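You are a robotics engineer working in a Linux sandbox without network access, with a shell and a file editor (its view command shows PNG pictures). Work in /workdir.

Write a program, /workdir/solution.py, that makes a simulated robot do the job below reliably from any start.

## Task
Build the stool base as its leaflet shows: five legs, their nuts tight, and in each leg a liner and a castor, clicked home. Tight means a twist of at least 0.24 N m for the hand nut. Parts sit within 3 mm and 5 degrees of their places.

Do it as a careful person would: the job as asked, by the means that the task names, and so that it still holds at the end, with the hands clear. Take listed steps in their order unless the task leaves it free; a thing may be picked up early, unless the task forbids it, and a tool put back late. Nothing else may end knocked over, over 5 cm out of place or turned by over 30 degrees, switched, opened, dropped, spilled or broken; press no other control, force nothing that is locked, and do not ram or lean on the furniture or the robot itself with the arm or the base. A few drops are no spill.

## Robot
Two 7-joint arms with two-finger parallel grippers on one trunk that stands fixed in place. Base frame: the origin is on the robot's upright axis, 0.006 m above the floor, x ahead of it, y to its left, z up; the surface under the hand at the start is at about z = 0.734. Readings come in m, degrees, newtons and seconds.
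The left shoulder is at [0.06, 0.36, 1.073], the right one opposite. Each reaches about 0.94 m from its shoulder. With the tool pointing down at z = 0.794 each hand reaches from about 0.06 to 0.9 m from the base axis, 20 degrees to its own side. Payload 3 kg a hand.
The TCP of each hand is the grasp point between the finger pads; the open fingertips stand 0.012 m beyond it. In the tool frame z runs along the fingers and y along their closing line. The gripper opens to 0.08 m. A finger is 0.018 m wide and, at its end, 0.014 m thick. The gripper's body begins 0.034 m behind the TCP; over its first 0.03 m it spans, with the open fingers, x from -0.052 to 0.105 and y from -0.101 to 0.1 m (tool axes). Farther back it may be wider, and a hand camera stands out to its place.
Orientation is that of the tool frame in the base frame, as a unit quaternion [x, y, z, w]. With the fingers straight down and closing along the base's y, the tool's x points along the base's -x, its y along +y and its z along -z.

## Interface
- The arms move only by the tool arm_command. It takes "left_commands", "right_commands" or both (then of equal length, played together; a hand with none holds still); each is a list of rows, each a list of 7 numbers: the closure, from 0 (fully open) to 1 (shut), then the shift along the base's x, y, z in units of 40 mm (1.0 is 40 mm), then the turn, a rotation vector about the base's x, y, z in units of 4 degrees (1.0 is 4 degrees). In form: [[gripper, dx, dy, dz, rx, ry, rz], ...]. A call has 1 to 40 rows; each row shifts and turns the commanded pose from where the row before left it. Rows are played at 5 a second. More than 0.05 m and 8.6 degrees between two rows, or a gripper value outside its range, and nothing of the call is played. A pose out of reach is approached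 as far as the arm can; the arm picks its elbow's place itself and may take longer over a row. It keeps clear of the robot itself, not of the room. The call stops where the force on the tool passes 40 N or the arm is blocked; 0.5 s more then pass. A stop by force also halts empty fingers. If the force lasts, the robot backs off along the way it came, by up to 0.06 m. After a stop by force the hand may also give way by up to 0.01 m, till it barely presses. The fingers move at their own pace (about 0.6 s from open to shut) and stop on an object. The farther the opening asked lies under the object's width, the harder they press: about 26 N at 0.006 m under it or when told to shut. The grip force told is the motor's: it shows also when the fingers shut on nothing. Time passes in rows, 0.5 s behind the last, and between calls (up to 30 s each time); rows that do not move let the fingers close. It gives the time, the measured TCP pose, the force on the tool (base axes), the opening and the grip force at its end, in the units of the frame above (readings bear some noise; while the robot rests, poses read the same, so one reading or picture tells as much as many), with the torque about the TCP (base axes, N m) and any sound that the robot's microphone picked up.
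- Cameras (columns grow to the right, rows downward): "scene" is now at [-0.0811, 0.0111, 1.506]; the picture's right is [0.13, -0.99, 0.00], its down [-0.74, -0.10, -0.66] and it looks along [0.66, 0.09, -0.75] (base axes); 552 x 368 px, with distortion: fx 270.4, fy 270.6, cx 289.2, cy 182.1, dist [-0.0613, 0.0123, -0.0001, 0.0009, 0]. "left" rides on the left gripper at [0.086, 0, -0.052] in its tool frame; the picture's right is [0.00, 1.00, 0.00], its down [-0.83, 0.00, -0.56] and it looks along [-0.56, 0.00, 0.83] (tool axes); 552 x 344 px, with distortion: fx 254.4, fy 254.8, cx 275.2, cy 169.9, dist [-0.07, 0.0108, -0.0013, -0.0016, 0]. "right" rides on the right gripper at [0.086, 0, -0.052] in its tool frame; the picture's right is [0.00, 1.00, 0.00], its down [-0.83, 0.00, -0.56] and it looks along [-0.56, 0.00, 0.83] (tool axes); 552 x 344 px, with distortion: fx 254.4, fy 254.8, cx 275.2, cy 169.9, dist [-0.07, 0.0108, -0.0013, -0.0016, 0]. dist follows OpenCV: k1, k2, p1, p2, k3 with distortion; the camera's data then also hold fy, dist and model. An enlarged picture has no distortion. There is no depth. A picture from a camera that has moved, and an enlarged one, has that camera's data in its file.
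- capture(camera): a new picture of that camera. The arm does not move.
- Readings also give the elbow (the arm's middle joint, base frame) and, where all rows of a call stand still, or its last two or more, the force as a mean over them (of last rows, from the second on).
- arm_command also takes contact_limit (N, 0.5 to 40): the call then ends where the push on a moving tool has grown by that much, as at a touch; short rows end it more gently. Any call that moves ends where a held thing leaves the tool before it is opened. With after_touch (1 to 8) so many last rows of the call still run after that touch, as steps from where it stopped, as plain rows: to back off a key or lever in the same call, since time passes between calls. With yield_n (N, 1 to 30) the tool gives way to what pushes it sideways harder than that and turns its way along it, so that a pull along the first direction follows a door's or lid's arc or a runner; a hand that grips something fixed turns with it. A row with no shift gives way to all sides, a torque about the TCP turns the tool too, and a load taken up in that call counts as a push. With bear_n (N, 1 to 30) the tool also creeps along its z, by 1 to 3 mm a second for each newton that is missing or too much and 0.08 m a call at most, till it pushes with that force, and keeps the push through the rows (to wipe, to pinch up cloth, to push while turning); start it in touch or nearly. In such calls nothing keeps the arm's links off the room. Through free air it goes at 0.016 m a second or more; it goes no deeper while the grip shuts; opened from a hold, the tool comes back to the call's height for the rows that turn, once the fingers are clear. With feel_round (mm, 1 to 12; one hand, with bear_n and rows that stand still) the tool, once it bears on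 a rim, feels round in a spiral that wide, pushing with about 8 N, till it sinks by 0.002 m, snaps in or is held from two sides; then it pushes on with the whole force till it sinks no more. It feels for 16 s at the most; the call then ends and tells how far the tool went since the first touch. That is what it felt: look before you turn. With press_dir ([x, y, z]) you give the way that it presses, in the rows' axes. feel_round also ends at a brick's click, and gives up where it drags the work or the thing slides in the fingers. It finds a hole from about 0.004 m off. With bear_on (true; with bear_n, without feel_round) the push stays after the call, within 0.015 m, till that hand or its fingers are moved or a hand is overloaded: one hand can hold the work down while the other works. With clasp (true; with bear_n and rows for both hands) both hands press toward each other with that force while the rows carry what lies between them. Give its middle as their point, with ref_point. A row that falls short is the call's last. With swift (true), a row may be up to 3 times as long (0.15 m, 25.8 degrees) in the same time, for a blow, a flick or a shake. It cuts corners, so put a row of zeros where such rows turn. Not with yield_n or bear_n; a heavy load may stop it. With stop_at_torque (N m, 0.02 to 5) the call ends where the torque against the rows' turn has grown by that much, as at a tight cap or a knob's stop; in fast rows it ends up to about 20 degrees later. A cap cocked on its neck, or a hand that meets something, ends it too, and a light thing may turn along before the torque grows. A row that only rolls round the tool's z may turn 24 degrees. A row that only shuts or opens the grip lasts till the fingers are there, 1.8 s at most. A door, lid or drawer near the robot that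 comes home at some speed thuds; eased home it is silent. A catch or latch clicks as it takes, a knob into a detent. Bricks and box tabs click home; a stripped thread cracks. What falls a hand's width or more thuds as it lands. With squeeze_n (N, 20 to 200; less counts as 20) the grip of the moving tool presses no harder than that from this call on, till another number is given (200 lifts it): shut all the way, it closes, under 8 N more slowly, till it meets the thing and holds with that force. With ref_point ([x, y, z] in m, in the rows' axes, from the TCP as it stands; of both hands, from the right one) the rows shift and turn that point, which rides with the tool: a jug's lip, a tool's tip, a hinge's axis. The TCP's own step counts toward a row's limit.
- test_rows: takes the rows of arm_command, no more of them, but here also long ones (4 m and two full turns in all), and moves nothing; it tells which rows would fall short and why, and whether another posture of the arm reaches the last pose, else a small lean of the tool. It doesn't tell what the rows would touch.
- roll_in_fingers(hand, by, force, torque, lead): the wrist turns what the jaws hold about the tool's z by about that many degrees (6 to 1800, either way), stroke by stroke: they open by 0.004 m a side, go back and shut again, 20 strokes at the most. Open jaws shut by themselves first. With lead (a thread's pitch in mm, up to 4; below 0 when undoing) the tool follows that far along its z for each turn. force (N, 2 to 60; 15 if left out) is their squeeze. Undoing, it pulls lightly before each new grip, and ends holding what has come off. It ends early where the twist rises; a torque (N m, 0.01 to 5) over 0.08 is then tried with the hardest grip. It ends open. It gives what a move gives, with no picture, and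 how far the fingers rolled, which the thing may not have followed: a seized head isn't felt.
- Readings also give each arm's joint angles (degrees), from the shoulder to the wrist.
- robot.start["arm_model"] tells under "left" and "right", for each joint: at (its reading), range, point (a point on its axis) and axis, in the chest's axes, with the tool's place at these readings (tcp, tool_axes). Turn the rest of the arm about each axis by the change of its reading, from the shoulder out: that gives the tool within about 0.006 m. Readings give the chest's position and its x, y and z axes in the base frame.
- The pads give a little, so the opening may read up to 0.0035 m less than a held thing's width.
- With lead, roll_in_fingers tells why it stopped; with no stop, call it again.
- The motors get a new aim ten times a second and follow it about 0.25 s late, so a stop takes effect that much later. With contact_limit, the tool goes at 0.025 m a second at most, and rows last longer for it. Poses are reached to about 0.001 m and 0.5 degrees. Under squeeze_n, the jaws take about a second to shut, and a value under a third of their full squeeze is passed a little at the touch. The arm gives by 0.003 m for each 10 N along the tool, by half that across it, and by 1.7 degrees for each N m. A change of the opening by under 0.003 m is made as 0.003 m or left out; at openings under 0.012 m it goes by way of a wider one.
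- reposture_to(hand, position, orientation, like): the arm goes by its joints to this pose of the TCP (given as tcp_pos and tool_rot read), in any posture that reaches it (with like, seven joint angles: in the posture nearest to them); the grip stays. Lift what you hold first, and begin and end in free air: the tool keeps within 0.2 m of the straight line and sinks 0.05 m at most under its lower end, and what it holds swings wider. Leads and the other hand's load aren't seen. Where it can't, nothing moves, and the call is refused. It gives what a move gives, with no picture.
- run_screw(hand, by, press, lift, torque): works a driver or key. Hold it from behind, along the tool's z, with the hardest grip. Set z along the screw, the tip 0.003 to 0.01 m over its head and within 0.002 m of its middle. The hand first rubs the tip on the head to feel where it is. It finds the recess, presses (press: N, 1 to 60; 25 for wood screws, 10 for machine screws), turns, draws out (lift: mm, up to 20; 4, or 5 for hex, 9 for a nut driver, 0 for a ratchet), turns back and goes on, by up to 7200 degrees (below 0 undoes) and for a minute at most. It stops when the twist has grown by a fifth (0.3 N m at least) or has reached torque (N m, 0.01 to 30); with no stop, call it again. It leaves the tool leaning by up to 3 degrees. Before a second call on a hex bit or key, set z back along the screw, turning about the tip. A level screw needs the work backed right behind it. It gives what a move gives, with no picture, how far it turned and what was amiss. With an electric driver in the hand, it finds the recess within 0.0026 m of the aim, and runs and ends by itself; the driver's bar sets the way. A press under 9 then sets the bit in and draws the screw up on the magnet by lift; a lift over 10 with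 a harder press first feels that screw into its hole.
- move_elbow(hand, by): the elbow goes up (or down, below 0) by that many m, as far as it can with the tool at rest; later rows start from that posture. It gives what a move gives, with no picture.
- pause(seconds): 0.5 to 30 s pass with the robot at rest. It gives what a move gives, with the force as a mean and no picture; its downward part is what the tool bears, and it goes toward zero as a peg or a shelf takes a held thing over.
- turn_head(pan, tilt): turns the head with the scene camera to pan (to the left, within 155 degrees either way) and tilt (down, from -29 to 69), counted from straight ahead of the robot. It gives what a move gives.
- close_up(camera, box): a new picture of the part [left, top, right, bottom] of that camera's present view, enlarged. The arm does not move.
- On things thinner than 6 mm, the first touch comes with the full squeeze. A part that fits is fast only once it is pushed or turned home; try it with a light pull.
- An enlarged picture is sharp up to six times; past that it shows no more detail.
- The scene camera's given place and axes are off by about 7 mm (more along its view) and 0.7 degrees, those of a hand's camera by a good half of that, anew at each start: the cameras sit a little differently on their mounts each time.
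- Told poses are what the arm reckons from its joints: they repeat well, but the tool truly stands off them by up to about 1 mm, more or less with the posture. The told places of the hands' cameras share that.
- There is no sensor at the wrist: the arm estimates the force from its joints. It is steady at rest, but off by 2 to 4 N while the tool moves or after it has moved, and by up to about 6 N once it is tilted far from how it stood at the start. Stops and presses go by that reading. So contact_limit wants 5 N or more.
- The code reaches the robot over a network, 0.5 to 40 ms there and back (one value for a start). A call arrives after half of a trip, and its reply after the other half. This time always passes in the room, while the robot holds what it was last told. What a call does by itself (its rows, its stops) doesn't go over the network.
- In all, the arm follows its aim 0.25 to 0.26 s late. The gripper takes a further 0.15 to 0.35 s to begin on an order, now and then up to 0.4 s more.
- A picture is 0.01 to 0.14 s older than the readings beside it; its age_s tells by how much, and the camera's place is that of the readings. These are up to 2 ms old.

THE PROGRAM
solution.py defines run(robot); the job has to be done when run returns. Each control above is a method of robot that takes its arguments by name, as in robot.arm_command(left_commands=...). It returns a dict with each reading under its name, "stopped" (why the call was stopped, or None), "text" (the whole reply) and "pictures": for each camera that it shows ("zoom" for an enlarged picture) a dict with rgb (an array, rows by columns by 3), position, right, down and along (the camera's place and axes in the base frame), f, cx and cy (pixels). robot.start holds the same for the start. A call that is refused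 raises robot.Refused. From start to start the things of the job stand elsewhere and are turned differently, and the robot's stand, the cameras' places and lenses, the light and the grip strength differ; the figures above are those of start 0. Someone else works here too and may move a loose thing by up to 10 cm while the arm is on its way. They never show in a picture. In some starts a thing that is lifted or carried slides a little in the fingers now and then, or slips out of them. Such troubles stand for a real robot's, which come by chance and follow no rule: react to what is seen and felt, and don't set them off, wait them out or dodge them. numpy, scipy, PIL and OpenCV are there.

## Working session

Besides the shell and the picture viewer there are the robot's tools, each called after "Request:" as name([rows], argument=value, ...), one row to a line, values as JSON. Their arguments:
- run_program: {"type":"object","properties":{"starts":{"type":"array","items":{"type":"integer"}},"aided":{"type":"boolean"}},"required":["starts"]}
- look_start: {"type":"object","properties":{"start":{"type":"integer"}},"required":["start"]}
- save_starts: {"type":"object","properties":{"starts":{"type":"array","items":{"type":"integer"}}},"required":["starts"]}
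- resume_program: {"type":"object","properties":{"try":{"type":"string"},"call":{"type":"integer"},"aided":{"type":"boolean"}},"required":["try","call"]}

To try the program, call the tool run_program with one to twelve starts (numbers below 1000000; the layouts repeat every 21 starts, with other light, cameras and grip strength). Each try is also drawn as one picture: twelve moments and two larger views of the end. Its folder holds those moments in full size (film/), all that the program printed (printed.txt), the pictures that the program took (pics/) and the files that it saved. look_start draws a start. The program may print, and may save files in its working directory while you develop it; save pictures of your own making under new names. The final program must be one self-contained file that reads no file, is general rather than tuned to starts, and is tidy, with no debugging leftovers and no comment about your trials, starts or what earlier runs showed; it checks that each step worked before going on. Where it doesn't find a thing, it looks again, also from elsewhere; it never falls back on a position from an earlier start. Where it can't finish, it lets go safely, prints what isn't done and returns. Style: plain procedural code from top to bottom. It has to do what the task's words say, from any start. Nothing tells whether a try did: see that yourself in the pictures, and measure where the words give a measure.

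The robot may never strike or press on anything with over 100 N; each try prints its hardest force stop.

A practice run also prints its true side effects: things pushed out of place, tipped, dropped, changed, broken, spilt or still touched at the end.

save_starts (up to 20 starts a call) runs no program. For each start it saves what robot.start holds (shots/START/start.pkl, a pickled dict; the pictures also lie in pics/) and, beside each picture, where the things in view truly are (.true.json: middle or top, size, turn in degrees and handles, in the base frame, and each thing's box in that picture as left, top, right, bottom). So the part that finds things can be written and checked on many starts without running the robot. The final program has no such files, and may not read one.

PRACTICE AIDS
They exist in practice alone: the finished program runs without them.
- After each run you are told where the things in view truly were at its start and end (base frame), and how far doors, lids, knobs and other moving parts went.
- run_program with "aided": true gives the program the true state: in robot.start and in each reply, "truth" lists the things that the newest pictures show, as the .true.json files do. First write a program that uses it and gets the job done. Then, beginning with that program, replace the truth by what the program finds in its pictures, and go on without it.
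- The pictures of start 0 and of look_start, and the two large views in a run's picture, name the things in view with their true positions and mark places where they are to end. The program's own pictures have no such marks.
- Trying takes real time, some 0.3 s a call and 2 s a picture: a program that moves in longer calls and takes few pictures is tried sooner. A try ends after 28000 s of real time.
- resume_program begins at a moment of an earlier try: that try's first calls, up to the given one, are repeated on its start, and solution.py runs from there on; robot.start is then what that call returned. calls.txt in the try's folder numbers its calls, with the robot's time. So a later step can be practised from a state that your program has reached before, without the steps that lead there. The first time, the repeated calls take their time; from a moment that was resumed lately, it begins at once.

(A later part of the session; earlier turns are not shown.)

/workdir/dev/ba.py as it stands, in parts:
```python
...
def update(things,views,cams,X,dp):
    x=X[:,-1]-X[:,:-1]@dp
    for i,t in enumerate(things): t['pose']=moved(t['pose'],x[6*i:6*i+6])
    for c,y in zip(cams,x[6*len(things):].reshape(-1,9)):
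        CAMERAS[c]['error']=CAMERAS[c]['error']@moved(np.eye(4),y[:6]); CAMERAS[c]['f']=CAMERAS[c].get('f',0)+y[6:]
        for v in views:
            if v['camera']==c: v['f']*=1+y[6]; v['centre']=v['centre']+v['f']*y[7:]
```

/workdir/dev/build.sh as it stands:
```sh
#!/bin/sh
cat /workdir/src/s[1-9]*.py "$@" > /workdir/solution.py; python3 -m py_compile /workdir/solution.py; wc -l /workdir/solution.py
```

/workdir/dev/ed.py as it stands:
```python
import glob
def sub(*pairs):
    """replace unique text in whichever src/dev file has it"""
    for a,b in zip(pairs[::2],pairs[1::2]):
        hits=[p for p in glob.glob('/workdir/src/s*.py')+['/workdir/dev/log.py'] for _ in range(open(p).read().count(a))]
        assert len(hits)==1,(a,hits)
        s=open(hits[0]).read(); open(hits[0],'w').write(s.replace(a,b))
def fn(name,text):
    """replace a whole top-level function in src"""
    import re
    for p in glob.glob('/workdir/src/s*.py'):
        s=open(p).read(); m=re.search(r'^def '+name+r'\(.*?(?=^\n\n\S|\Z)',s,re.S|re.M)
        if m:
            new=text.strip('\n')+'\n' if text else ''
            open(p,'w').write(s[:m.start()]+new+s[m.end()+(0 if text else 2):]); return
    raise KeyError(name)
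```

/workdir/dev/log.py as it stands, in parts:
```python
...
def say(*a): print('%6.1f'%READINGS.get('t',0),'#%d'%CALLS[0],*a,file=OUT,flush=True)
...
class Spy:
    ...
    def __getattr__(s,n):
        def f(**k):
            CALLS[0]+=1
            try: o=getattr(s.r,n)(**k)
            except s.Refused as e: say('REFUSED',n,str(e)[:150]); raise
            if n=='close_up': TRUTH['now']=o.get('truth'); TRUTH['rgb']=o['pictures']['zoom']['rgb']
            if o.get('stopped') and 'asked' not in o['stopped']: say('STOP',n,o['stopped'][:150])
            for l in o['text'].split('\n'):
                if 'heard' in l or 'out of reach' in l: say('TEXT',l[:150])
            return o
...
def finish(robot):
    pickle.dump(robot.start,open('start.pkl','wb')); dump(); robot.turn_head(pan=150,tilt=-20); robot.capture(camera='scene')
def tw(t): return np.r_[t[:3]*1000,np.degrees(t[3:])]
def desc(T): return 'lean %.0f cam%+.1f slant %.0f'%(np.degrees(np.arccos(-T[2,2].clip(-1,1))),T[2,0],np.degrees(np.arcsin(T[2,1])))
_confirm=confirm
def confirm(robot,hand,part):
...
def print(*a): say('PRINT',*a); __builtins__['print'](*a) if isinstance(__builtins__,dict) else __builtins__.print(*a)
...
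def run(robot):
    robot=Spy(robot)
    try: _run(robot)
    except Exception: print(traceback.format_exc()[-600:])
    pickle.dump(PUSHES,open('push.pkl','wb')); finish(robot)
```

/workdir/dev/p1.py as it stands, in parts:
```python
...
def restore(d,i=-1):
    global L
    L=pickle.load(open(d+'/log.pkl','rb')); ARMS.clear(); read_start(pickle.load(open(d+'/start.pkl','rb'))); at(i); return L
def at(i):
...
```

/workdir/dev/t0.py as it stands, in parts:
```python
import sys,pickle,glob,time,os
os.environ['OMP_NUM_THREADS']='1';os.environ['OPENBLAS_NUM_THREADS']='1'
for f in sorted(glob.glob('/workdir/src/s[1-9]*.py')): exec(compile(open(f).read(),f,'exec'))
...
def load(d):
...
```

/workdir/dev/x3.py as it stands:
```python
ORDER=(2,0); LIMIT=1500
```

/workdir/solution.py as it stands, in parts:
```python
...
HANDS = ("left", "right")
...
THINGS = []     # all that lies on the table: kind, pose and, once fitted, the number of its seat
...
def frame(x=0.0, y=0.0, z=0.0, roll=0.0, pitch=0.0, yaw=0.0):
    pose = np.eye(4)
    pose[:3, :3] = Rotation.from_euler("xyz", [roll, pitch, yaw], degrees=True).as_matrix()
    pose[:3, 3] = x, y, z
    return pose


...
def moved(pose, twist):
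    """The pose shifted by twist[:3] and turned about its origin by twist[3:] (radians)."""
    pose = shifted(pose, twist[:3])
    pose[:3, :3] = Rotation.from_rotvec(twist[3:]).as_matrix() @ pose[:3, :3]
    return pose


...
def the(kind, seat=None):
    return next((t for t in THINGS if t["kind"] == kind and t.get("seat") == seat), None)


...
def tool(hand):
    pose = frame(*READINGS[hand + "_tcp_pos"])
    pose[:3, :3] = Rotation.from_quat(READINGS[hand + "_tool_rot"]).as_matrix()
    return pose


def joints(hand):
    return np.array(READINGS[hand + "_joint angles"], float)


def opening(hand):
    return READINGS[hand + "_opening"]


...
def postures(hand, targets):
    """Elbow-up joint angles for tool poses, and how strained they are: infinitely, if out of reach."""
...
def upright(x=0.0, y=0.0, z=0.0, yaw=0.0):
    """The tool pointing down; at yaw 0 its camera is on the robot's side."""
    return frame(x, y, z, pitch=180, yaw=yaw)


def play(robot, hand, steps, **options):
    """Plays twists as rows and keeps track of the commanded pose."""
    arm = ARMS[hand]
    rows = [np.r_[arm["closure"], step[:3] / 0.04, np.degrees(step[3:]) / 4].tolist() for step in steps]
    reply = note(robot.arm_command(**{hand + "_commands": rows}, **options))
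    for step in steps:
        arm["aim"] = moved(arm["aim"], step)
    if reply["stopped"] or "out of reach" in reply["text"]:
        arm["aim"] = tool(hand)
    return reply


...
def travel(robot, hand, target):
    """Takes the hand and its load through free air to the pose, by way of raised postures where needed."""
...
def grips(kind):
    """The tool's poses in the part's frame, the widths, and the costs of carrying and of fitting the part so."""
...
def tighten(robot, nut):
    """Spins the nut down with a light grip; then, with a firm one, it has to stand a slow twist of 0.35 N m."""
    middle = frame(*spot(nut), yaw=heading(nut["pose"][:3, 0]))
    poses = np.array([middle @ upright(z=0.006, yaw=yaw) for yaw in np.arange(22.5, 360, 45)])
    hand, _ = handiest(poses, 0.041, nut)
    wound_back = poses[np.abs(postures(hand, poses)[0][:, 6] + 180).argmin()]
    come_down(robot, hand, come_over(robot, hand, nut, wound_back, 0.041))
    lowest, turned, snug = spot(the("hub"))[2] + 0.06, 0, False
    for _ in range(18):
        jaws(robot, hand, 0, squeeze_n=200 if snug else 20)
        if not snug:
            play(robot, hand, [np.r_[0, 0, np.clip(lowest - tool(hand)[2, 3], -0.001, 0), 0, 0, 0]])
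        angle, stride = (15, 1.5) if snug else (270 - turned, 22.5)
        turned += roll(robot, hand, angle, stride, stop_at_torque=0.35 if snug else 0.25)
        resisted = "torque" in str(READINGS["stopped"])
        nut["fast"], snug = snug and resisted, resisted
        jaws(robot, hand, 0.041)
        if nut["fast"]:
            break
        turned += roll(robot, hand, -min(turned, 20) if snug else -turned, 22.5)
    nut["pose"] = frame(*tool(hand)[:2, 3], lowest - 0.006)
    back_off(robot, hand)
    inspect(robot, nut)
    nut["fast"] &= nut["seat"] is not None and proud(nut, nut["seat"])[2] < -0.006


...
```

Request:
run_program(starts=[42,43,45], aided=true)

```text
start 42: the program crashed; ended at 57 s after 44 calls; force stops 0; side effects: none; picture: runs/018_start42/film.png
truly, at the start (base frame, m): stool leg middle [0.446, -0.246, 0.76], turned -98.0 degrees; socket liner middle [0.495, 0.451, 0.768], turned -94.0 degrees; stool leg middle [0.51, -0.251, 0.76], turned -94.0 degrees; socket liner middle [0.57, 0.445, 0.768], turned -94.0 degrees; stool leg middle [0.58, -0.256, 0.76], turned -94.0 degrees; socket liner middle [0.646, 0.439, 0.768], turned -94.0 degrees; stool leg middle [0.65, -0.262, 0.76], turned -94.0 degrees; socket liner middle [0.722, 0.433, 0.768], turned -94.0 degrees; stool leg middle [0.819, -0.264, 0.76], turned -30.0 degrees; socket liner middle [0.798, 0.427, 0.768], turned -94.0 degrees; hand nut middle [0.49, 0.392, 0.781], turned -94.0 degrees; new castor middle [0.514, 0.513, 0.79], turned -94.0 degrees; hand nut middle [0.566, 0.386, 0.781], turned -94.0 degrees; new castor middle [0.463, 0.295, 0.771], turned 98.0 degrees; hand nut middle [0.642, 0.38, 0.781], turned -94.0 degrees; new castor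 middle [0.624, 0.587, 0.759], turned 174.0 degrees
truly, at the end (base frame, m): stool leg middle [0.446, -0.246, 0.76], turned -98.0 degrees; socket liner middle [0.495, 0.451, 0.768], turned -94.0 degrees; stool leg middle [0.51, -0.251, 0.76], turned -94.0 degrees; socket liner middle [0.57, 0.445, 0.768], turned -94.0 degrees; stool leg middle [0.58, -0.256, 0.76], turned -94.0 degrees; socket liner middle [0.646, 0.439, 0.768], turned -94.0 degrees; stool leg middle [0.65, -0.262, 0.76], turned -94.0 degrees; socket liner middle [0.722, 0.433, 0.768], turned -94.0 degrees; stool leg middle [0.819, -0.264, 0.76], turned -30.0 degrees; socket liner middle [0.798, 0.427, 0.768], turned -94.0 degrees; hand nut middle [0.49, 0.392, 0.781], turned -94.0 degrees; new castor middle [0.514, 0.513, 0.79], turned -94.0 degrees; hand nut middle [0.566, 0.386, 0.781], turned -94.0 degrees; new castor middle [0.463, 0.295, 0.771], turned 98.0 degrees; hand nut middle [0.642, 0.38, 0.781], turned -94.0 degrees; new castor middle [0.624, 0.587, 0.759], turned 174.0 degrees
Traceback (most recent call last):
  File "solution.py", line 1520, in run
    try: _run(robot)
         ~~~~^^^^^^^
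  File "solution.py", line 1436, in run
    fill_seat(robot, kind, seat)
    ~~~~~~~~~^^^^^^^^^^^^^^^^^^^
  File "solution.py", line 1516, in fill_seat
    _fill_seat(robot,kind,seat); say('DONE' if is_done(kind,seat) else 'UNDONE',kind,seat,'wall %.0f'%(time.time()-T0))
    ~~~~~~~~~~^^^^^^^^^^^^^^^^^
  File "solution.py", line 1413, in fill_seat
    survey(robot)
    ~~~~~~^^^^^^^
  File "solution.py", line 940, in survey
    inspect(robot, THINGS[-1])
    ~~~~~~~^^^^^^^^^^^^^^^^^^^
  File "solution.py", line 1476, in inspect
    say('inspect v%d'%(len(LOG)-2),part['kind'],where(part).round(),'score %.2f>%.2f'%(s0,part['score']),'moved %.0f'%(norm(spot(part)-p)*1000),'seat',part['seat'],'' if any(t is part for t in THINGS) else 'GONE',err(part))
    ~~~^^^^^^^^^^^^^^^^^^^^^^^^^^^^^^^^^^^^^^^^^^^^^^^^^^^^^^^^^^^^^^^^^^^^^^^^^^^^^^^^^^^^^^^^^^^^^^^^^^^^^^^^^^^^^^^^^^^^^^^^^^^^^^^^^^^^^^^^^^^^^^^^^^^^^^^^^^^^^^^^^^^^^^^^^^^^^^^^^^^^^^^^^^^^^^^^^^^^^^^^^^^^^^^^^^^^^^^^
  File "solution.py", line 1447, in say
    def say(*a): print('%6.1f'%READINGS.get('t',0),'#%d'%CALLS[0],*a,file=OUT,flush=True)
                 ~~~~~^^^^^^^^^^^^^^^^^^^^^^^^^^^^^^^^^^^^^^^^^^^^^^^^^^^^^^^^^^^^^^^^^^^
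TypeError: print() got an unexpected keyword argument 'file'

During handling of the above exception, another exception occurred:

Traceback (most recent call last):
  File "solution.py", line 1521, in run
    except Exception: print(traceback.format_exc()[-600:])
                      ~~~~~^^^^^^^^^^^^^^^^^^^^^^^^^^^^^^^
  File "solution.py", line 1512, in print
    def print(*a): say('PRINT',*a); __builtins__['print'](*a) if isinstance(__builtins__,dict) else __builtins__.print(*a)
                   ~~~^^^^^^^^^^^^
  File "solution.py", line 1447, in say
    def say(*a): print('%6.1f'%READINGS.get('t',0),'#%d'%CALLS[0],*a,file=OUT,flush=True)
                 ~~~~~^^^^^^^^^^^^^^^^^^^^^^^^^^^^^^^^^^^^^^^^^^^^^^^^^^^^^^^^^^^^^^^^^^^
TypeError: print() got an unexpected keyword argument 'file'

start 43: the program crashed; ended at 60 s after 44 calls; force stops 0; side effects: none; picture: runs/018_start43/film.png
truly, at the start (base frame, m): stool leg middle [0.479, -0.354, 0.769], turned -93.0 degrees; socket liner middle [0.517, 0.343, 0.777], turned -93.0 degrees; stool leg middle [0.553, -0.255, 0.769], turned -101.0 degrees; socket liner middle [0.593, 0.339, 0.777], turned -93.0 degrees; stool leg middle [0.619, -0.362, 0.769], turned -93.0 degrees; socket liner middle [0.669, 0.335, 0.777], turned -93.0 degrees; stool leg middle [0.711, -0.364, 0.769], turned -109.0 degrees; socket liner middle [0.745, 0.331, 0.777], turned -93.0 degrees; stool leg middle [0.881, -0.281, 0.769], turned 157.0 degrees; socket liner middle [0.82, 0.327, 0.777], turned -93.0 degrees; hand nut middle [0.514, 0.285, 0.789], turned -93.0 degrees; new castor middle [0.541, 0.192, 0.779], turned -138.0 degrees; hand nut middle [0.59, 0.28, 0.789], turned -93.0 degrees; new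 castor middle [0.609, 0.47, 0.772], turned 86.0 degrees; hand nut middle [0.666, 0.276, 0.789], turned -93.0 degrees; new castor middle [0.686, 0.397, 0.798], turned -93.0 degrees
truly, at the end (base frame, m): stool leg middle [0.479, -0.354, 0.769], turned -93.0 degrees; socket liner middle [0.517, 0.343, 0.777], turned -93.0 degrees; stool leg middle [0.553, -0.255, 0.769], turned -101.0 degrees; socket liner middle [0.593, 0.339, 0.777], turned -93.0 degrees; stool leg middle [0.619, -0.362, 0.769], turned -93.0 degrees; socket liner middle [0.669, 0.335, 0.777], turned -93.0 degrees; stool leg middle [0.711, -0.364, 0.769], turned -109.0 degrees; socket liner middle [0.745, 0.331, 0.777], turned -93.0 degrees; stool leg middle [0.881, -0.281, 0.769], turned 157.0 degrees; socket liner middle [0.82, 0.327, 0.777], turned -93.0 degrees; hand nut middle [0.514, 0.285, 0.789], turned -93.0 degrees; new castor middle [0.541, 0.192, 0.779], turned -138.0 degrees; hand nut middle [0.59, 0.28, 0.789], turned -93.0 degrees; new castor middle [0.609, 0.47, 0.772], turned 86.0 degrees; hand nut middle [0.666, 0.276, 0.789], turned -93.0 degrees; new castor middle [0.686, 0.397, 0.798], turned -93.0 degrees
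Traceback (most recent call last):
  File "solution.py", line 1520, in run
    try: _run(robot)
         ~~~~^^^^^^^
  File "solution.py", line 1436, in run
    fill_seat(robot, kind, seat)
    ~~~~~~~~~^^^^^^^^^^^^^^^^^^^
  File "solution.py", line 1516, in fill_seat
    _fill_seat(robot,kind,seat); say('DONE' if is_done(kind,seat) else 'UNDONE',kind,seat,'wall %.0f'%(time.time()-T0))
    ~~~~~~~~~~^^^^^^^^^^^^^^^^^
  File "solution.py", line 1413, in fill_seat
    survey(robot)
    ~~~~~~^^^^^^^
  File "solution.py", line 940, in survey
    inspect(robot, THINGS[-1])
    ~~~~~~~^^^^^^^^^^^^^^^^^^^
  File "solution.py", line 1476, in inspect
    say('inspect v%d'%(len(LOG)-2),part['kind'],where(part).round(),'score %.2f>%.2f'%(s0,part['score']),'moved %.0f'%(norm(spot(part)-p)*1000),'seat',part['seat'],'' if any(t is part for t in THINGS) else 'GONE',err(part))
    ~~~^^^^^^^^^^^^^^^^^^^^^^^^^^^^^^^^^^^^^^^^^^^^^^^^^^^^^^^^^^^^^^^^^^^^^^^^^^^^^^^^^^^^^^^^^^^^^^^^^^^^^^^^^^^^^^^^^^^^^^^^^^^^^^^^^^^^^^^^^^^^^^^^^^^^^^^^^^^^^^^^^^^^^^^^^^^^^^^^^^^^^^^^^^^^^^^^^^^^^^^^^^^^^^^^^^^^^^^^
  File "solution.py", line 1447, in say
    def say(*a): print('%6.1f'%READINGS.get('t',0),'#%d'%CALLS[0],*a,file=OUT,flush=True)
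                 ~~~~~^^^^^^^^^^^^^^^^^^^^^^^^^^^^^^^^^^^^^^^^^^^^^^^^^^^^^^^^^^^^^^^^^^^
TypeError: print() got an unexpected keyword argument 'file'

During handling of the above exception, another exception occurred:

Traceback (most recent call last):
  File "solution.py", line 1521, in run
    except Exception: print(traceback.format_exc()[-600:])
                      ~~~~~^^^^^^^^^^^^^^^^^^^^^^^^^^^^^^^
  File "solution.py", line 1512, in print
    def print(*a): say('PRINT',*a); __builtins__['print'](*a) if isinstance(__builtins__,dict) else __builtins__.print(*a)
                   ~~~^^^^^^^^^^^^
  File "solution.py", line 1447, in say
    def say(*a): print('%6.1f'%READINGS.get('t',0),'#%d'%CALLS[0],*a,file=OUT,flush=True)
                 ~~~~~^^^^^^^^^^^^^^^^^^^^^^^^^^^^^^^^^^^^^^^^^^^^^^^^^^^^^^^^^^^^^^^^^^^
TypeError: print() got an unexpected keyword argument 'file'

start 45: the program crashed; ended at 60 s after 44 calls; force stops 0; side effects: none; picture: runs/018_start45/film.png
truly, at the start (base frame, m): stool leg middle [0.472, -0.312, 0.756], turned -90.0 degrees; socket liner middle [0.467, 0.387, 0.764], turned -90.0 degrees; stool leg middle [0.542, -0.311, 0.756], turned -90.0 degrees; socket liner middle [0.543, 0.387, 0.764], turned -90.0 degrees; stool leg middle [0.612, -0.311, 0.756], turned -90.0 degrees; socket liner middle [0.619, 0.388, 0.764], turned -90.0 degrees; stool leg middle [0.682, -0.31, 0.756], turned -90.0 degrees; socket liner middle [0.695, 0.388, 0.764], turned -90.0 degrees; stool leg middle [0.844, -0.258, 0.756], turned 36.0 degrees; socket liner middle [0.771, 0.389, 0.764], turned -90.0 degrees; hand nut middle [0.467, 0.328, 0.776], turned -90.0 degrees; new castor middle [0.607, 0.261, 0.779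], turned 175.0 degrees; hand nut middle [0.543, 0.328, 0.776], turned -90.0 degrees; new castor middle [0.463, 0.236, 0.766], turned -58.0 degrees; hand nut middle [0.619, 0.329, 0.776], turned -90.0 degrees; new castor middle [0.555, 0.511, 0.754], turned 176.0 degrees
truly, at the end (base frame, m): stool leg middle [0.472, -0.312, 0.756], turned -90.0 degrees; socket liner middle [0.467, 0.387, 0.764], turned -90.0 degrees; stool leg middle [0.542, -0.311, 0.756], turned -90.0 degrees; socket liner middle [0.543, 0.387, 0.764], turned -90.0 degrees; stool leg middle [0.612, -0.311, 0.756], turned -90.0 degrees; socket liner middle [0.619, 0.388, 0.764], turned -90.0 degrees; stool leg middle [0.682, -0.31, 0.756], turned -90.0 degrees; socket liner middle [0.695, 0.388, 0.764], turned -90.0 degrees; stool leg middle [0.844, -0.258, 0.756], turned 36.0 degrees; socket liner middle [0.771, 0.389, 0.764], turned -90.0 degrees; hand nut middle [0.467, 0.328, 0.776], turned -90.0 degrees; new castor middle [0.607, 0.261, 0.779], turned 175.0 degrees; hand nut middle [0.543, 0.328, 0.776], turned -90.0 degrees; new castor middle [0.463, 0.236, 0.766], turned -58.0 degrees; hand nut middle [0.619, 0.329, 0.776], turned -90.0 degrees; new castor middle [0.555, 0.511, 0.754], turned 176.0 degrees
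Traceback (most recent call last):
  File "solution.py", line 1520, in run
    try: _run(robot)
         ~~~~^^^^^^^
  File "solution.py", line 1436, in run
    fill_seat(robot, kind, seat)
    ~~~~~~~~~^^^^^^^^^^^^^^^^^^^
  File "solution.py", line 1516, in fill_seat
    _fill_seat(robot,kind,seat); say('DONE' if is_done(kind,seat) else 'UNDONE',kind,seat,'wall %.0f'%(time.time()-T0))
    ~~~~~~~~~~^^^^^^^^^^^^^^^^^
  File "solution.py", line 1413, in fill_seat
    survey(robot)
    ~~~~~~^^^^^^^
  File "solution.py", line 940, in survey
    inspect(robot, THINGS[-1])
    ~~~~~~~^^^^^^^^^^^^^^^^^^^
  File "solution.py", line 1476, in inspect
    say('inspect v%d'%(len(LOG)-2),part['kind'],where(part).round(),'score %.2f>%.2f'%(s0,part['score']),'moved %.0f'%(norm(spot(part)-p)*1000),'seat',part['seat'],'' if any(t is part for t in THINGS) else 'GONE',err(part))
    ~~~^^^^^^^^^^^^^^^^^^^^^^^^^^^^^^^^^^^^^^^^^^^^^^^^^^^^^^^^^^^^^^^^^^^^^^^^^^^^^^^^^^^^^^^^^^^^^^^^^^^^^^^^^^^^^^^^^^^^^^^^^^^^^^^^^^^^^^^^^^^^^^^^^^^^^^^^^^^^^^^^^^^^^^^^^^^^^^^^^^^^^^^^^^^^^^^^^^^^^^^^^^^^^^^^^^^^^^^^
  File "solution.py", line 1447, in say
    def say(*a): print('%6.1f'%READINGS.get('t',0),'#%d'%CALLS[0],*a,file=OUT,flush=True)
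                 ~~~~~^^^^^^^^^^^^^^^^^^^^^^^^^^^^^^^^^^^^^^^^^^^^^^^^^^^^^^^^^^^^^^^^^^^
TypeError: print() got an unexpected keyword argument 'file'

During handling of the above exception, another exception occurred:

Traceback (most recent call last):
  File "solution.py", line 1521, in run
    except Exception: print(traceback.format_exc()[-600:])
                      ~~~~~^^^^^^^^^^^^^^^^^^^^^^^^^^^^^^^
  File "solution.py", line 1512, in print
    def print(*a): say('PRINT',*a); __builtins__['print'](*a) if isinstance(__builtins__,dict) else __builtins__.print(*a)
                   ~~~^^^^^^^^^^^^
  File "solution.py", line 1447, in say
    def say(*a): print('%6.1f'%READINGS.get('t',0),'#%d'%CALLS[0],*a,file=OUT,flush=True)
                 ~~~~~^^^^^^^^^^^^^^^^^^^^^^^^^^^^^^^^^^^^^^^^^^^^^^^^^^^^^^^^^^^^^^^^^^^
TypeError: print() got an unexpected keyword argument 'file'
```

```bash
cd /workdir/dev; python3 - <<'E'
from ed import *
sub("def say(*a): print(","_print=print\ndef say(*a): _print(",
"__builtins__['print'](*a) if isinstance(__builtins__,dict) else __builtins__.print(*a)","_print(*a)",
"robot.turn_head(pan=150,tilt=-20); robot.capture(camera='scene')","""robot.turn_head(pan=150,tilt=-20); robot.capture(camera='scene')
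    for h in HANDS:
        try: travel(robot,h,upright(.35,.62 if h=='left' else -.62,1.1,90 if h=='left' else -90)@frame(pitch=-30)); robot.capture(camera=h)
        except Exception: pass""")
E
cat > mock.py <<'E'
import os,pickle,sys
os.environ['OMP_NUM_THREADS']='1'
d=os.path.abspath(sys.argv[1]); os.chdir('/tmp')
exec(compile(open('/workdir/solution.py').read(),'/workdir/solution.py','exec'))
L=pickle.load(open(d+'/log.pkl','rb')); S=pickle.load(open(d+'/start.pkl','rb'))
class R:
    start=S; width=0
    class Refused(Exception): pass
    def __init__(s): s.r=dict(S,stopped=None,text=''); s.n=0
    def set(s,h,T): s.r[h+'_tcp_pos']=T[:3,3].tolist(); s.r[h+'_tool_rot']=Rotation.from_matrix(T[:3,:3]).as_quat().tolist(); s.r[h+'_joint angles']=postures(h,T[None])[0][0].tolist()
    def reposture_to(s,hand,position,orientation,like):
        T=frame(*position);T[:3,:3]=Rotation.from_quat(orientation).as_matrix(); s.set(hand,T); return dict(s.r)
    def arm_command(s,**k):
        for h in HANDS:
            if h+'_commands' not in k: continue
            T=tool(h); assert 1<=len(k[h+'_commands'])<=40
            for r in k[h+'_commands']: T=moved(T,np.r_[np.array(r[1:4])*.04,np.radians(r[4:])*4])
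            s.set(h,T); s.r[h+'_opening']=(1-r[0])*.08 or s.width
        s.n+='stop_at_torque' in k
        return dict(s.r,stopped='torque as asked' if 'stop_at_torque' in k and s.n%5 in(3,4) else None,text='heard: snap' if np.random.rand()<.08 else '')
    def close_up(s,**k): return dict(s.r,pictures=dict(zoom=S['pictures'][k['camera']]))
    def turn_head(s,**k): return dict(s.r)
    def capture(s,**k): return dict(s.r)
    def pause(s,**k): return dict(s.r)
def _fit(things,*a,**k):
    for t in things: t.update(score=.7,seen=100)
def locate(kind,view,near,*a,**k): return dict(kind=kind,pose=frame(*near),score=0,seen=100)
def sweep_stem(*a): pass
def find_jig(robot):
    e=next(e for e in L if len(e['things'])==22 and all(t.get('sure') for t in e['things'][2:])); THINGS[:]=e['things']
    if '017' in d: THINGS[-1]['pose']=the('jig')['pose']@frame(.099,.278,.0325)
_grasp=grasp
def grasp(robot,hand,part,grip,approach): R.width=grips(part['kind'])[1][grip]; _grasp(robot,hand,part,grip,approach)
run(R())
E
sh build.sh log.py x3.py; python3 mock.py ../runs/017_start42 2>&1 | tail -20; grep -c . /tmp/out.txt
```

```text
1527 /workdir/solution.py
Not done: leg 2, leg 4, leg 5, nut 2, nut 4, nut 5, liner 2, liner 4, liner 5, castor 2, castor 4, castor 5
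117
```

Request:
run_program(starts=[42,43,45], aided=true)

```text
start 42: the program ran to its end; ended at 919 s after 733 calls; force stops 0; side effects: none; picture: runs/019_start42/film.png
truly, at the start (base frame, m): stool leg middle [0.446, -0.246, 0.76], turned -98.0 degrees; socket liner middle [0.495, 0.451, 0.768], turned -94.0 degrees; stool leg middle [0.51, -0.251, 0.76], turned -94.0 degrees; socket liner middle [0.57, 0.445, 0.768], turned -94.0 degrees; stool leg middle [0.58, -0.256, 0.76], turned -94.0 degrees; socket liner middle [0.646, 0.439, 0.768], turned -94.0 degrees; stool leg middle [0.65, -0.262, 0.76], turned -94.0 degrees; socket liner middle [0.722, 0.433, 0.768], turned -94.0 degrees; stool leg middle [0.819, -0.264, 0.76], turned -30.0 degrees; socket liner middle [0.798, 0.427, 0.768], turned -94.0 degrees; hand nut middle [0.49, 0.392, 0.781], turned -94.0 degrees; new castor middle [0.514, 0.513, 0.79], turned -94.0 degrees; hand nut middle [0.566, 0.386, 0.781], turned -94.0 degrees; new castor middle [0.463, 0.295, 0.771], turned 98.0 degrees; hand nut middle [0.642, 0.38, 0.781], turned -94.0 degrees; new castor middle [0.624, 0.587, 0.759], turned 174.0 degrees
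truly, at the end (base frame, m): socket liner middle [0.459, 0.119, 0.792], turned -82.0 degrees; stool leg middle [0.539, 0.112, 0.784], turned 175.0 degrees; new castor middle [0.452, 0.131, 0.822], turned 30.0 degrees
Not done: leg 2, leg 4, leg 5, nut 2, nut 4, nut 5, liner 2, liner 4, liner 5, castor 2, castor 4, castor 5

start 43: the program ran to its end; ended at 899 s after 728 calls; force stops 0; side effects: none; picture: runs/019_start43/film.png
truly, at the start (base frame, m): stool leg middle [0.479, -0.354, 0.769], turned -93.0 degrees; socket liner middle [0.517, 0.343, 0.777], turned -93.0 degrees; stool leg middle [0.553, -0.255, 0.769], turned -101.0 degrees; socket liner middle [0.593, 0.339, 0.777], turned -93.0 degrees; stool leg middle [0.619, -0.362, 0.769], turned -93.0 degrees; socket liner middle [0.669, 0.335, 0.777], turned -93.0 degrees; stool leg middle [0.711, -0.364, 0.769], turned -109.0 degrees; socket liner middle [0.745, 0.331, 0.777], turned -93.0 degrees; stool leg middle [0.881, -0.281, 0.769], turned 157.0 degrees; socket liner middle [0.82, 0.327, 0.777], turned -93.0 degrees; hand nut middle [0.514, 0.285, 0.789], turned -93.0 degrees; new castor middle [0.541, 0.192, 0.779], turned -138.0 degrees; hand nut middle [0.59, 0.28, 0.789], turned -93.0 degrees; new castor middle [0.609, 0.47, 0.772], turned 86.0 degrees; hand nut middle [0.666, 0.276, 0.789], turned -93.0 degrees; new castor middle [0.686, 0.397, 0.798], turned -93.0 degrees
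truly, at the end (base frame, m): socket liner middle [0.872, -0.137, 0.801], turned -146.0 degrees; stool leg middle [0.809, -0.088, 0.793], turned -38.0 degrees; socket liner middle [0.745, 0.331, 0.777], turned -93.0 degrees; new castor middle [0.883, -0.144, 0.83], turned -120.0 degrees; new castor middle [0.737, 0.218, 0.779], turned 147.0 degrees; hand nut middle [0.817, 0.268, 0.789], turned -93.0 degrees; new castor middle [0.91, 0.295, 0.779], turned -90.0 degrees; lever middle [0.607, -0.692, 0.782], turned -93.0 degrees
Not done: leg 2, leg 4, leg 5, nut 2, nut 4, nut 5, liner 2, liner 4, liner 5, castor 2, castor 4, castor 5

start 45: the program ran to its end; ended at 2115 s after 1871 calls; force stops 3, the hardest at 63 N; side effects: none; picture: runs/019_start45/film.png
truly, at the start (base frame, m): stool leg middle [0.472, -0.312, 0.756], turned -90.0 degrees; socket liner middle [0.467, 0.387, 0.764], turned -90.0 degrees; stool leg middle [0.542, -0.311, 0.756], turned -90.0 degrees; socket liner middle [0.543, 0.387, 0.764], turned -90.0 degrees; stool leg middle [0.612, -0.311, 0.756], turned -90.0 degrees; socket liner middle [0.619, 0.388, 0.764], turned -90.0 degrees; stool leg middle [0.682, -0.31, 0.756], turned -90.0 degrees; socket liner middle [0.695, 0.388, 0.764], turned -90.0 degrees; stool leg middle [0.844, -0.258, 0.756], turned 36.0 degrees; socket liner middle [0.771, 0.389, 0.764], turned -90.0 degrees; hand nut middle [0.467, 0.328, 0.776], turned -90.0 degrees; new castor middle [0.607, 0.261, 0.779], turned 175.0 degrees; hand nut middle [0.543, 0.328, 0.776], turned -90.0 degrees; new castor middle [0.463, 0.236, 0.766], turned -58.0 degrees; hand nut middle [0.619, 0.329, 0.776], turned -90.0 degrees; new castor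 middle [0.555, 0.511, 0.754], turned 176.0 degrees
truly, at the end (base frame, m): hand nut middle [0.531, 0.67, 0.74], turned -150.0 degrees; lever middle [0.62, -0.642, 0.769], turned -90.0 degrees
leg 3: the leg could not be set in place
nut 1: the nut could not be set in place
nut 1: the nut could not be set in place
nut 1: the nut could not be set in place
nut 1: the nut could not be set in place
nut 1: the nut could not be set in place
nut 1: the nut could not be set in place
Traceback (most recent call last):
  File "solution.py", line 1524, in run
    try: _run(robot)
         ~~~~^^^^^^^
  File "solution.py", line 1436, in run
    fill_seat(robot, kind, seat)
    ~~~~~~~~~^^^^^^^^^^^^^^^^^^^
  File "solution.py", line 1519, in fill_seat
    if time.time()-T0>LIMIT: raise TimeoutError('dev limit')
                             ^^^^^^^^^^^^^^^^^^^^^^^^^^^^^^^
TimeoutError: dev limit
```

```bash
cd /workdir/runs; sed -n '/PLAN/,$p' 019_start42/out.txt | sed 's/  */ /g; s/\[ /[/g; s/\. / /g' | cut -d' ' -f3- | cut -c1-230
```

```text
#121 PLAN leg 2 leg [-198 -362 13.] left cost 0.5 grip [-15 0 3.] 32 0 lean 0 cam-0.0 slant -0 -> 2 lean 0 cam+0.0 slant -0 2s
#125 confirm v66 leg True score 0.60 [-0.4 0.1 -0 0.3 -0 0.4] err [-0.3 -0.2 0.9] tilt 0/0
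#137 hold v67 score 0.66 n122 [-0.3 0 -0.6 -0.1 -0.6 -0.2] open 0.0318 err [-0.1 -1 1.3] tilt 1/0
#138 sight v68 score 0.67 n39 [-0.4 0.1 -0.1 -0 ]
#141 hold v69 score 0.55 n123 [0.3 -0.3 0.2 0.3 0.1 0.4] open 0.0318 err [-0.3 -0.7 1.4] tilt 0/1
#142 sight v70 score 0.61 n111 [0 -0 0 -0.]
#163 push p0 short 1.9 from [0.1 0.6] end [1.1 -0.3 1.9 0 0.2 -0 ] F [-0.1 2.6 6.2] open 31.8 2:6
#167 confirm v71 leg True score 0.62 [1.2 0.3 -0.4 0.2 0.2 0.5] err [0 -0.8 1.1] tilt 0/0
#167 DONE leg 2 wall 240
#167 PLAN leg 0 leg [6 -362 13.] right cost 0.0 grip [0 0 3.] 32 0 lean 0 cam+0.0 slant 0 -> 0 lean 0 cam+0.0 slant -0 2s
#171 confirm v72 leg True score 0.58 [0.2 0.3 -0.1 -0.2 -0 -0.1] err [-0.2 -0 0.5] tilt 0/0
#183 hold v73 score 0.64 n151 [-0.1 -0 -0.9 -0 -0.4 0.4] open 0.0318 err [-0.8 0.2 0.8] tilt 0/0
#184 sight v74 score 0.63 n47 [0.2 -0.3 -0 0 ]
#187 hold v75 score 0.63 n151 [-0.1 0.2 0.2 0.2 -0.2 -0.2] open 0.0318 err [-0.4 -0.2 0.9] tilt 1/0
#188 sight v76 score 0.60 n58 [0 0 -0.1 -0.1]
#210 push p1 short 1.3 from [0.5 0.7] end [0.3 1.6 1.3 0.2 -0 -0 ] F [0.7 0.1 6.4] open 31.8 1:4 1:5 1:6
#214 confirm v77 leg True score 0.66 [-0.4 1.5 0 -0 0.1 -0.1] err [-0.3 -0.1 0.9] tilt 0/0
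#214 DONE leg 0 wall 307
#221 PLAN nut 2 nut [-54 278 33.] left cost 0.1 grip [0 0 6.] 30 0 lean 0 cam+0.0 slant 0 -> 2 lean 0 cam+0.0 slant 0 4s
#224 confirm v84 nut True score 0.71 [-0.3 0.2 0 0 -0 -0.1] err [-0.6 0.1 0.1] tilt 0/0
#232 hold v85 score 0.46 n98 [0.2 0.1 -0.3 0.1 -0.3 -0.2] open 0.0311 err [0.1 -0.5 0.4] tilt 0/0
#233 sight v86 score 0.64 n587 [-0.2 0.4 0.3 0.1]
#236 hold v87 score 0.47 n98 [0.5 0 -0.1 -0.1 0.3 -0.3] open 0.0311 err [0.5 0.2 0.5] tilt 0/0
#237 sight v88 score 0.62 n988 [0 0 0.2 -0 ]
#248 push p2 short 0.9 from [0.3 0.1] end [0.5 0 0.9 -0.2 0 0.3] F [1.2 -1.1 6.1] open 31.1 1:6 1:6
#252 confirm v89 nut True score 0.52 [0.4 0.1 -0.1 0 0 0.8] err [0.6 0.2 0.9] tilt 0/0
#255 confirm v90 nut True score 0.51 [-0.4 -0.5 -0 0 0 0.2] err [0.1 -0.3 0.9] tilt 0/0
#265 TEXT left hand out of reach, approached as far as the arm can: row 3 (row 3: joint 7 at its end (1 is at the shoulder); short by 0.0 m and 15.0 degrees)
#265 roll 270 of 270 q7 -208.9 [2.6, -1.6, -0.5] -0.05 0.0301 None
#270 roll -25 of 270 q7 34.1 [1.6, -1.0, 0.0] -0.16 0.0315 stopped in row 3 (left hand): the torque
#272 roll 25 of 25 q7 9.9 [1.7, -1.9, -0.9] -0.01 0.0416 None
#274 roll 15 of 15 q7 -4.8 [0.0, -1.2, -1.6] -0.06 0.0308 None
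#279 TEXT left hand out of reach, approached as far as the arm can: row 10 (row 10: joint 7 at its end (1 is at the shoulder); short by 0.0 m and 5.0 degrees)
#279 roll 270 of 270 q7 -208.8 [0.9, -1.7, 0.4] -0.07 0.0308 None
#284 roll 270 of 270 q7 -208.7 [2.2, -2.5, -0.5] -0.04 0.0311 None
#289 roll 270 of 270 q7 -208.8 [2.0, -2.3, -1.1] -0.03 0.0311 None
#294 roll 270 of 270 q7 -208.6 [-0.6, -2.2, -2.1] 0.1 0.0311 None
#299 roll 270 of 270 q7 -208.7 [1.2, -1.6, -2.5] -0.13 0.0308 None
#304 roll 270 of 270 q7 -208.9 [2.8, -3.7, -0.6] -0.16 0.0311 None
#309 roll 270 of 270 q7 -208.8 [1.3, -2.6, -0.4] 0.0 0.0308 None
#314 roll -268 of 270 q7 -208.3 [1.4, -1.7, 0.1] 0.01 0.0304 stopped in row 12 (left hand): the torqu
#316 TEXT left hand out of reach, approached as far as the arm can: row 1 (row 1: joint 7 at its end (1 is at the shoulder); short by 0.0 m and 22.0 degrees)
#316 roll 268 of 268 q7 -208.8 [0.8, -0.9, -0.5] -0.07 0.0416 None
#318 roll 15 of 15 q7 -208.4 [9.9, -11.0, -1.7] 0.22 0.0304 None
#323 TEXT left hand out of reach, approached as far as the arm can: row 1 (row 1: joint 7 at its end (1 is at the shoulder); short by 0.0 m and 8.0 degrees)
#323 roll -14 of 270 q7 -208.3 [-0.1, -4.0, -0.7] 0.07 0.0304 stopped in row 2 (left hand): the torque
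#325 TEXT left hand out of reach, approached as far as the arm can: row 1 (row 1: joint 7 at its end (1 is at the shoulder); short by 0.0 m and 14.0 degrees)
#325 roll 14 of 14 q7 -208.8 [0.1, -3.9, -1.2] -0.03 0.0413 None
#327 roll 15 of 15 q7 -208.6 [1.8, -15.3, -0.7] 0.09 0.0301 None
#332 TEXT left hand out of reach, approached as far as the arm can: row 1 (row 1: joint 7 at its end (1 is at the shoulder); short by 0.0 m and 8.0 degrees)
#332 roll 270 of 270 q7 -208.7 [-9.2, 3.7, 2.4] -0.31 0.0259 None
#337 roll -8 of 270 q7 51.8 [0.9, -6.2, -3.7] -0.09 0.0301 stopped in row 2 (left hand): the torque
#339 roll 8 of 8 q7 43.6 [1.1, -3.3, 1.7] -0.21 0.0413 None
#341 roll 15 of 15 q7 29.0 [0.3, -4.0, -1.6] -0.05 0.0308 None
#346 TEXT left hand out of reach, approached as far as the arm can: row 12 (row 12: joint 7 at its end (1 is at the shoulder); short by 0.0 m and 16.0 degrees)
#346 roll 270 of 270 q7 -208.5 [-4.0, -5.2, 1.7] 0.26 0.0304 None
#355 inspect v91 nut [45 -32 55.] score 0.47>0.57 moved 2 seat 2 err [-0.3 -0.2 -0.3] tilt 0/0
#358 confirm v93 nut True score 0.61 [-0.3 -0.2 0.1 0 0 0.1] err [-0.5 -0.4 -0.2] tilt 0/0
#364 roll -6 of 270 q7 -202.1 [1.5, -3.9, 0.5] -0.05 0.0304 stopped in row 1 (left hand): the torque
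#366 roll 6 of 6 q7 -205.4 [1.0, -1.1, -1.0] -0.11 0.0413 None
#368 roll 0 of 15 q7 -205.0 [2.8, -2.6, 0.1] -0.15 0.0308 stopped in row 3 (left hand): the torque
#375 inspect v94 nut [44 -33 55.] score 0.57>0.59 moved 1 seat 2 err [-0.1 -0.9 0.1] tilt 0/0
#375 DONE nut 2 wall 744
#375 PLAN nut 0 nut [-130 277 33.] left cost 0.0 grip [0 0 6.] 30 0 lean 0 cam+0.0 slant 0 -> 0 lean 0 cam-0.0 slant -0 3s
#378 confirm v96 nut True score 0.70 [-0.2 0.3 0.1 0 -0 -0 ] err [-0.5 0.1 0.1] tilt 0/0
#390 hold v97 score 0.49 n98 [0.4 0.2 0.3 0 -0.3 0 ] open 0.0311 err [-0.7 -0.3 0.9] tilt 0/0
#391 sight v98 score 0.64 n520 [0.4 0.4 0.2 -0.3]
#394 hold v99 score 0.46 n99 [0.3 -0.2 0.2 0.1 0.2 -0.2] open 0.0311 err [-1 -0.6 0.2] tilt 0/0
#395 sight v100 score 0.60 n792 [0.1 0.2 -0.1 -0.2]
#407 push p3 short 0.6 from [0.1 0 ] end [-0.3 -0.1 0.6 -0.1 -0.1 -0 ] F [-0.7 -1.2 8.5] open 31.1 1:5 1:5 1:6 1:8
#411 confirm v101 nut True score 0.48 [-0.2 0.1 -0 -0 -0 0.5] err [-0.3 -0 0.7] tilt 0/0
#414 confirm v102 nut True score 0.56 [-0 -0.4 -0 0 0 0.2] err [-0.3 -0.4 0.7] tilt 0/0
#424 TEXT left hand out of reach, approached as far as the arm can: row 4 (row 4: joint 7 at its end (1 is at the shoulder); short by 0.0 m and 22.0 degrees)
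#424 roll 270 of 270 q7 -208.6 [2.5, -3.0, 0.0] -0.06 0.0301 None
#429 roll 270 of 270 q7 -208.8 [0.5, -2.4, -2.2] 0.03 0.0315 None
#434 roll 270 of 270 q7 -208.8 [-1.4, -2.6, 0.7] -0.09 0.0301 None
#439 roll 270 of 270 q7 -208.7 [0.4, -5.0, -0.6] -0.18 0.0315 None
#444 roll 270 of 270 q7 -208.7 [2.1, -3.0, 1.0] 0.08 0.0301 None
#449 roll 270 of 270 q7 -208.7 [2.7, -2.6, -1.8] -0.01 0.0315 None
#454 roll 270 of 270 q7 -208.6 [0.9, -2.1, -1.9] -0.11 0.0301 None
#459 roll 270 of 270 q7 -208.4 [1.2, -0.4, -0.2] -0.13 0.0315 None
#464 roll -218 of 270 q7 -157.1 [-0.4, -1.8, 0.3] 0.07 0.0304 stopped in row 12 (left hand): the torqu
#466 TEXT left hand out of reach, approached as far as the arm can: row 3 (row 3: joint 7 at its end (1 is at the shoulder); short by 0.0 m and 13.0 degrees)
#466 roll 218 of 218 q7 -208.9 [2.5, -0.5, -2.6] -0.02 0.0413 None
#468 roll 15 of 15 q7 -208.8 [0.3, -10.9, -4.1] 0.02 0.0311 None
#473 TEXT left hand out of reach, approached as far as the arm can: row 1 (row 1: joint 7 at its end (1 is at the shoulder); short by 0.0 m and 8.0 degrees)
#473 roll -1 of 270 q7 -194.7 [-1.1, -0.5, -0.9] 0.16 0.0304 stopped in row 2 (left hand): the torque
#475 roll 1 of 1 q7 -195.8 [0.8, -0.4, -1.0] -0.07 0.0413 None
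#477 roll -1 of 15 q7 -196.3 [0.3, -0.4, 0.6] -0.26 0.0301 stopped in row 2 (left hand): the torque
#485 inspect v103 nut [-55 1 55.] score 0.46>0.62 moved 4 seat 0 err [-0 -0 0.1] tilt 0/0
#485 DONE nut 0 wall 1006
#492 PLAN liner 2 liner [-130 336 29.] left cost 1.6 grip [-1 0 12.] 26 0 lean 30 cam+0.5 slant -0 -> 2 lean 30 cam+0.5 slant 0 6s
#495 confirm v111 liner True score 0.87 [0 0.8 0 -0 -0 0 ] err [0.5 0.5 1 ] tilt 0/0
#505 hold v112 score 0.63 n130 [0.3 0.3 -0.5 -0.1 0.4 -0 ] open 0.0245 err [0.3 -0.5 1 ] tilt 0/0
#506 sight v113 score 0.55 n137 [-0.4 -0.5 0.2 0 ]
#509 hold v114 score 0.67 n129 [-0.3 -0.1 0.1 0.1 -0 0 ] open 0.0245 err [-0.4 -0.7 0.3] tilt 0/0
#510 sight v115 score 0.57 n186 [0 0 0.1 0 ]
#533 push p4 short -1.2 from [-0.1 -0 ] end [-1.4 0.4 -1.2 -0.1 -0.2 0.1] F [2.6 -1.2 28.7] open 23.4 13:4 13:6 11:8 11:12 9:14 8:18 7:18 3:16 1:17 -1:17 -1:22 -1:24 -1:26 -1:27 -1:29
#537 confirm v116 liner True score 0.81 [-1.8 0.5 -0 -0 -0 0 ] err [-0.9 -0.4 -1 ] tilt 0/5
#541 confirm v117 liner True score 0.81 [0 0.2 -0.1 -0 -0 0 ] err [-0.9 -0.2 -1 ] tilt 0/5
#562 push p5 short 0.2 from [0.3 0.3] end [0.2 -0.4 0.2 0.1 0.1 0.1] F [4.6 1 31.4] open 0.0 1:5 0:6 0:9 0:13 0:17 0:20 -0:24 -0:27 -0:28 -0:31 0:31
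#566 confirm v118 liner True score 0.82 [0.3 -0.7 -0.1 0 -0 0 ] err [-0.6 -0.8 0.1] tilt 0/4
#566 DONE liner 2 wall 1131
#566 PLAN liner 0 liner [-54 337 29.] left cost 0.0 grip [0 0 9.] 26 0 lean 0 cam+0.0 slant -0 -> 0 lean 0 cam-0.0 slant 0 8s
#570 confirm v119 liner True score 0.87 [0.1 0.2 -0 -0 0 0 ] err [0.2 0.1 1.1] tilt 0/0
#580 hold v120 score 0.52 n148 [-0.3 0.1 0.2 0.5 -0.7 0.1] open 0.0234 err [-0.2 0.4 -0.5] tilt 1/0
#581 sight v121 score 0.51 n140 [0.5 2.2 0.1 0 ]
#584 hold v122 score 0.50 n148 [-0 -0.1 -0.1 -0.1 0 0 ] open 0.0234 err [0 -0.2 0.1] tilt 0/1
#585 sight v123 score 0.54 n226 [-0.1 -0.1 -0.1 0 ]
#601 push p6 short -1.8 from [0.2 -0 ] end [0.2 -0.6 -1.8 -0.4 -0.2 0 ] F [-1.5 1.8 29.6] open 23.4 14:3 12:3 10:9 8:12 6:13 4:12 1:14 -1:15 -1:24 -2:27 -2:30
#605 confirm v124 liner True score 0.85 [-0.6 -0.5 -0.1 0 0 0 ] err [-0.2 0.2 1 ] tilt 0/0
#608 confirm v125 liner True score 0.83 [0.1 0.3 -0 -0 0 -0 ] err [-0.2 0.5 1 ] tilt 0/0
#624 push p7 short -0.4 from [0.2 0.8] end [0.2 0.3 -0.4 -0.1 -0.2 -0.1] F [-0.1 -0.3 32.8] open 0.0 -0:3 -0:7 -0:15 -0:20 -0:27 -0:30 -0:33
#628 confirm v126 liner True score 0.84 [-0.1 -0.2 -0.1 0 0 -0 ] err [-0.2 0.3 1 ] tilt 0/0
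#628 DONE liner 0 wall 1230
#635 PLAN castor 2 castor [-191 399 55.] left cost 1.8 grip [-13 0 0.] 45 0 lean 30 cam-0.5 slant 0 -> 2 lean 30 cam-0.5 slant 0 4s
#638 confirm v133 castor True score 0.52 [0.1 0.1 0.1 0 -0 -0.2] err [0.6 -0.6 -0.6] tilt 0/4
#649 hold v134 score 0.44 n131 [0.1 -0 -0.6 0 -3 0.1] open 0.0451 err [0.1 -0.5 0.7] tilt 3/4
#650 sight v135 score 0.66 n130 [0.1 0 0.3 0 ]
#653 hold v136 score 0.47 n131 [-0.1 -0.1 0.3 0.1 -0 -0 ] open 0.0451 err [0.4 -0.4 -0.2] tilt 0/1
#654 sight v137 score 0.58 n229 [-0.3 0.1 0.3 0 ]
#675 TEXT heard: snap
#678 push p8 short -1.3 from [0.2 -0.1] end [1.8 -0 -1.3 -0.1 0.2 0.2] F [-3.2 2 30.4] open 45.1 1:4 0:7 0:12 -0:16 -0:19 -0:22 -0:23 -0:26 -1:26 -1:28 -1:30
#682 confirm v138 castor True score 0.50 [1 0.7 -0.1 0 -0 0.9] err [-1.1 0.5 1 ] tilt 0/0
#682 DONE castor 2 wall 1309
#682 PLAN castor 0 castor [-215 169 23.] left cost 3.4 grip [0 0 0.] 50 0 lean 30 cam+0.5 slant 0 -> 0 lean 60 cam-0.9 slant 0 2s
#686 confirm v139 castor True score 0.75 [0.1 0.5 -0 0 -0 -0.2] err [0.3 -0.2 -0.1] tilt 90/90
#698 hold v140 score 0.60 n166 [-0.4 0.2 -0.9 -0.1 0 -0.2] open 0.0486 err [-0.5 -0.1 0 ] tilt 0/0
#699 sight v141 score 0.88 n130 [0.5 0.1 -0 0 ]
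#702 hold v142 score 0.58 n165 [0.1 0.2 -0 -0 -0.1 -0.1] open 0.0486 err [-0.2 -0.1 0 ] tilt 0/0
#703 sight v143 score 0.87 n225 [-0.4 -0.3 -0.2 0 ]
#718 TEXT heard: snap
#722 push p9 short -7.7 from [0.2 0.2] end [0.6 0.1 -7.7 -0 -0.1 -0 ] F [2 -3.2 15.1] open 47.3 1:5 1:14 -1:17 -2:25 -3:24 -8:15
#726 confirm v144 castor True score 0.66 [0.2 -0.1 0.2 0 -0 0 ] err [-0.4 -0.7 0.5] tilt 0/0
#726 DONE castor 0 wall 1369
#727 PRINT Not done: leg 2, leg 4, leg 5, nut 2, nut 4, nut 5, liner 2, liner 4, liner 5, castor 2, castor 4, castor 5
```

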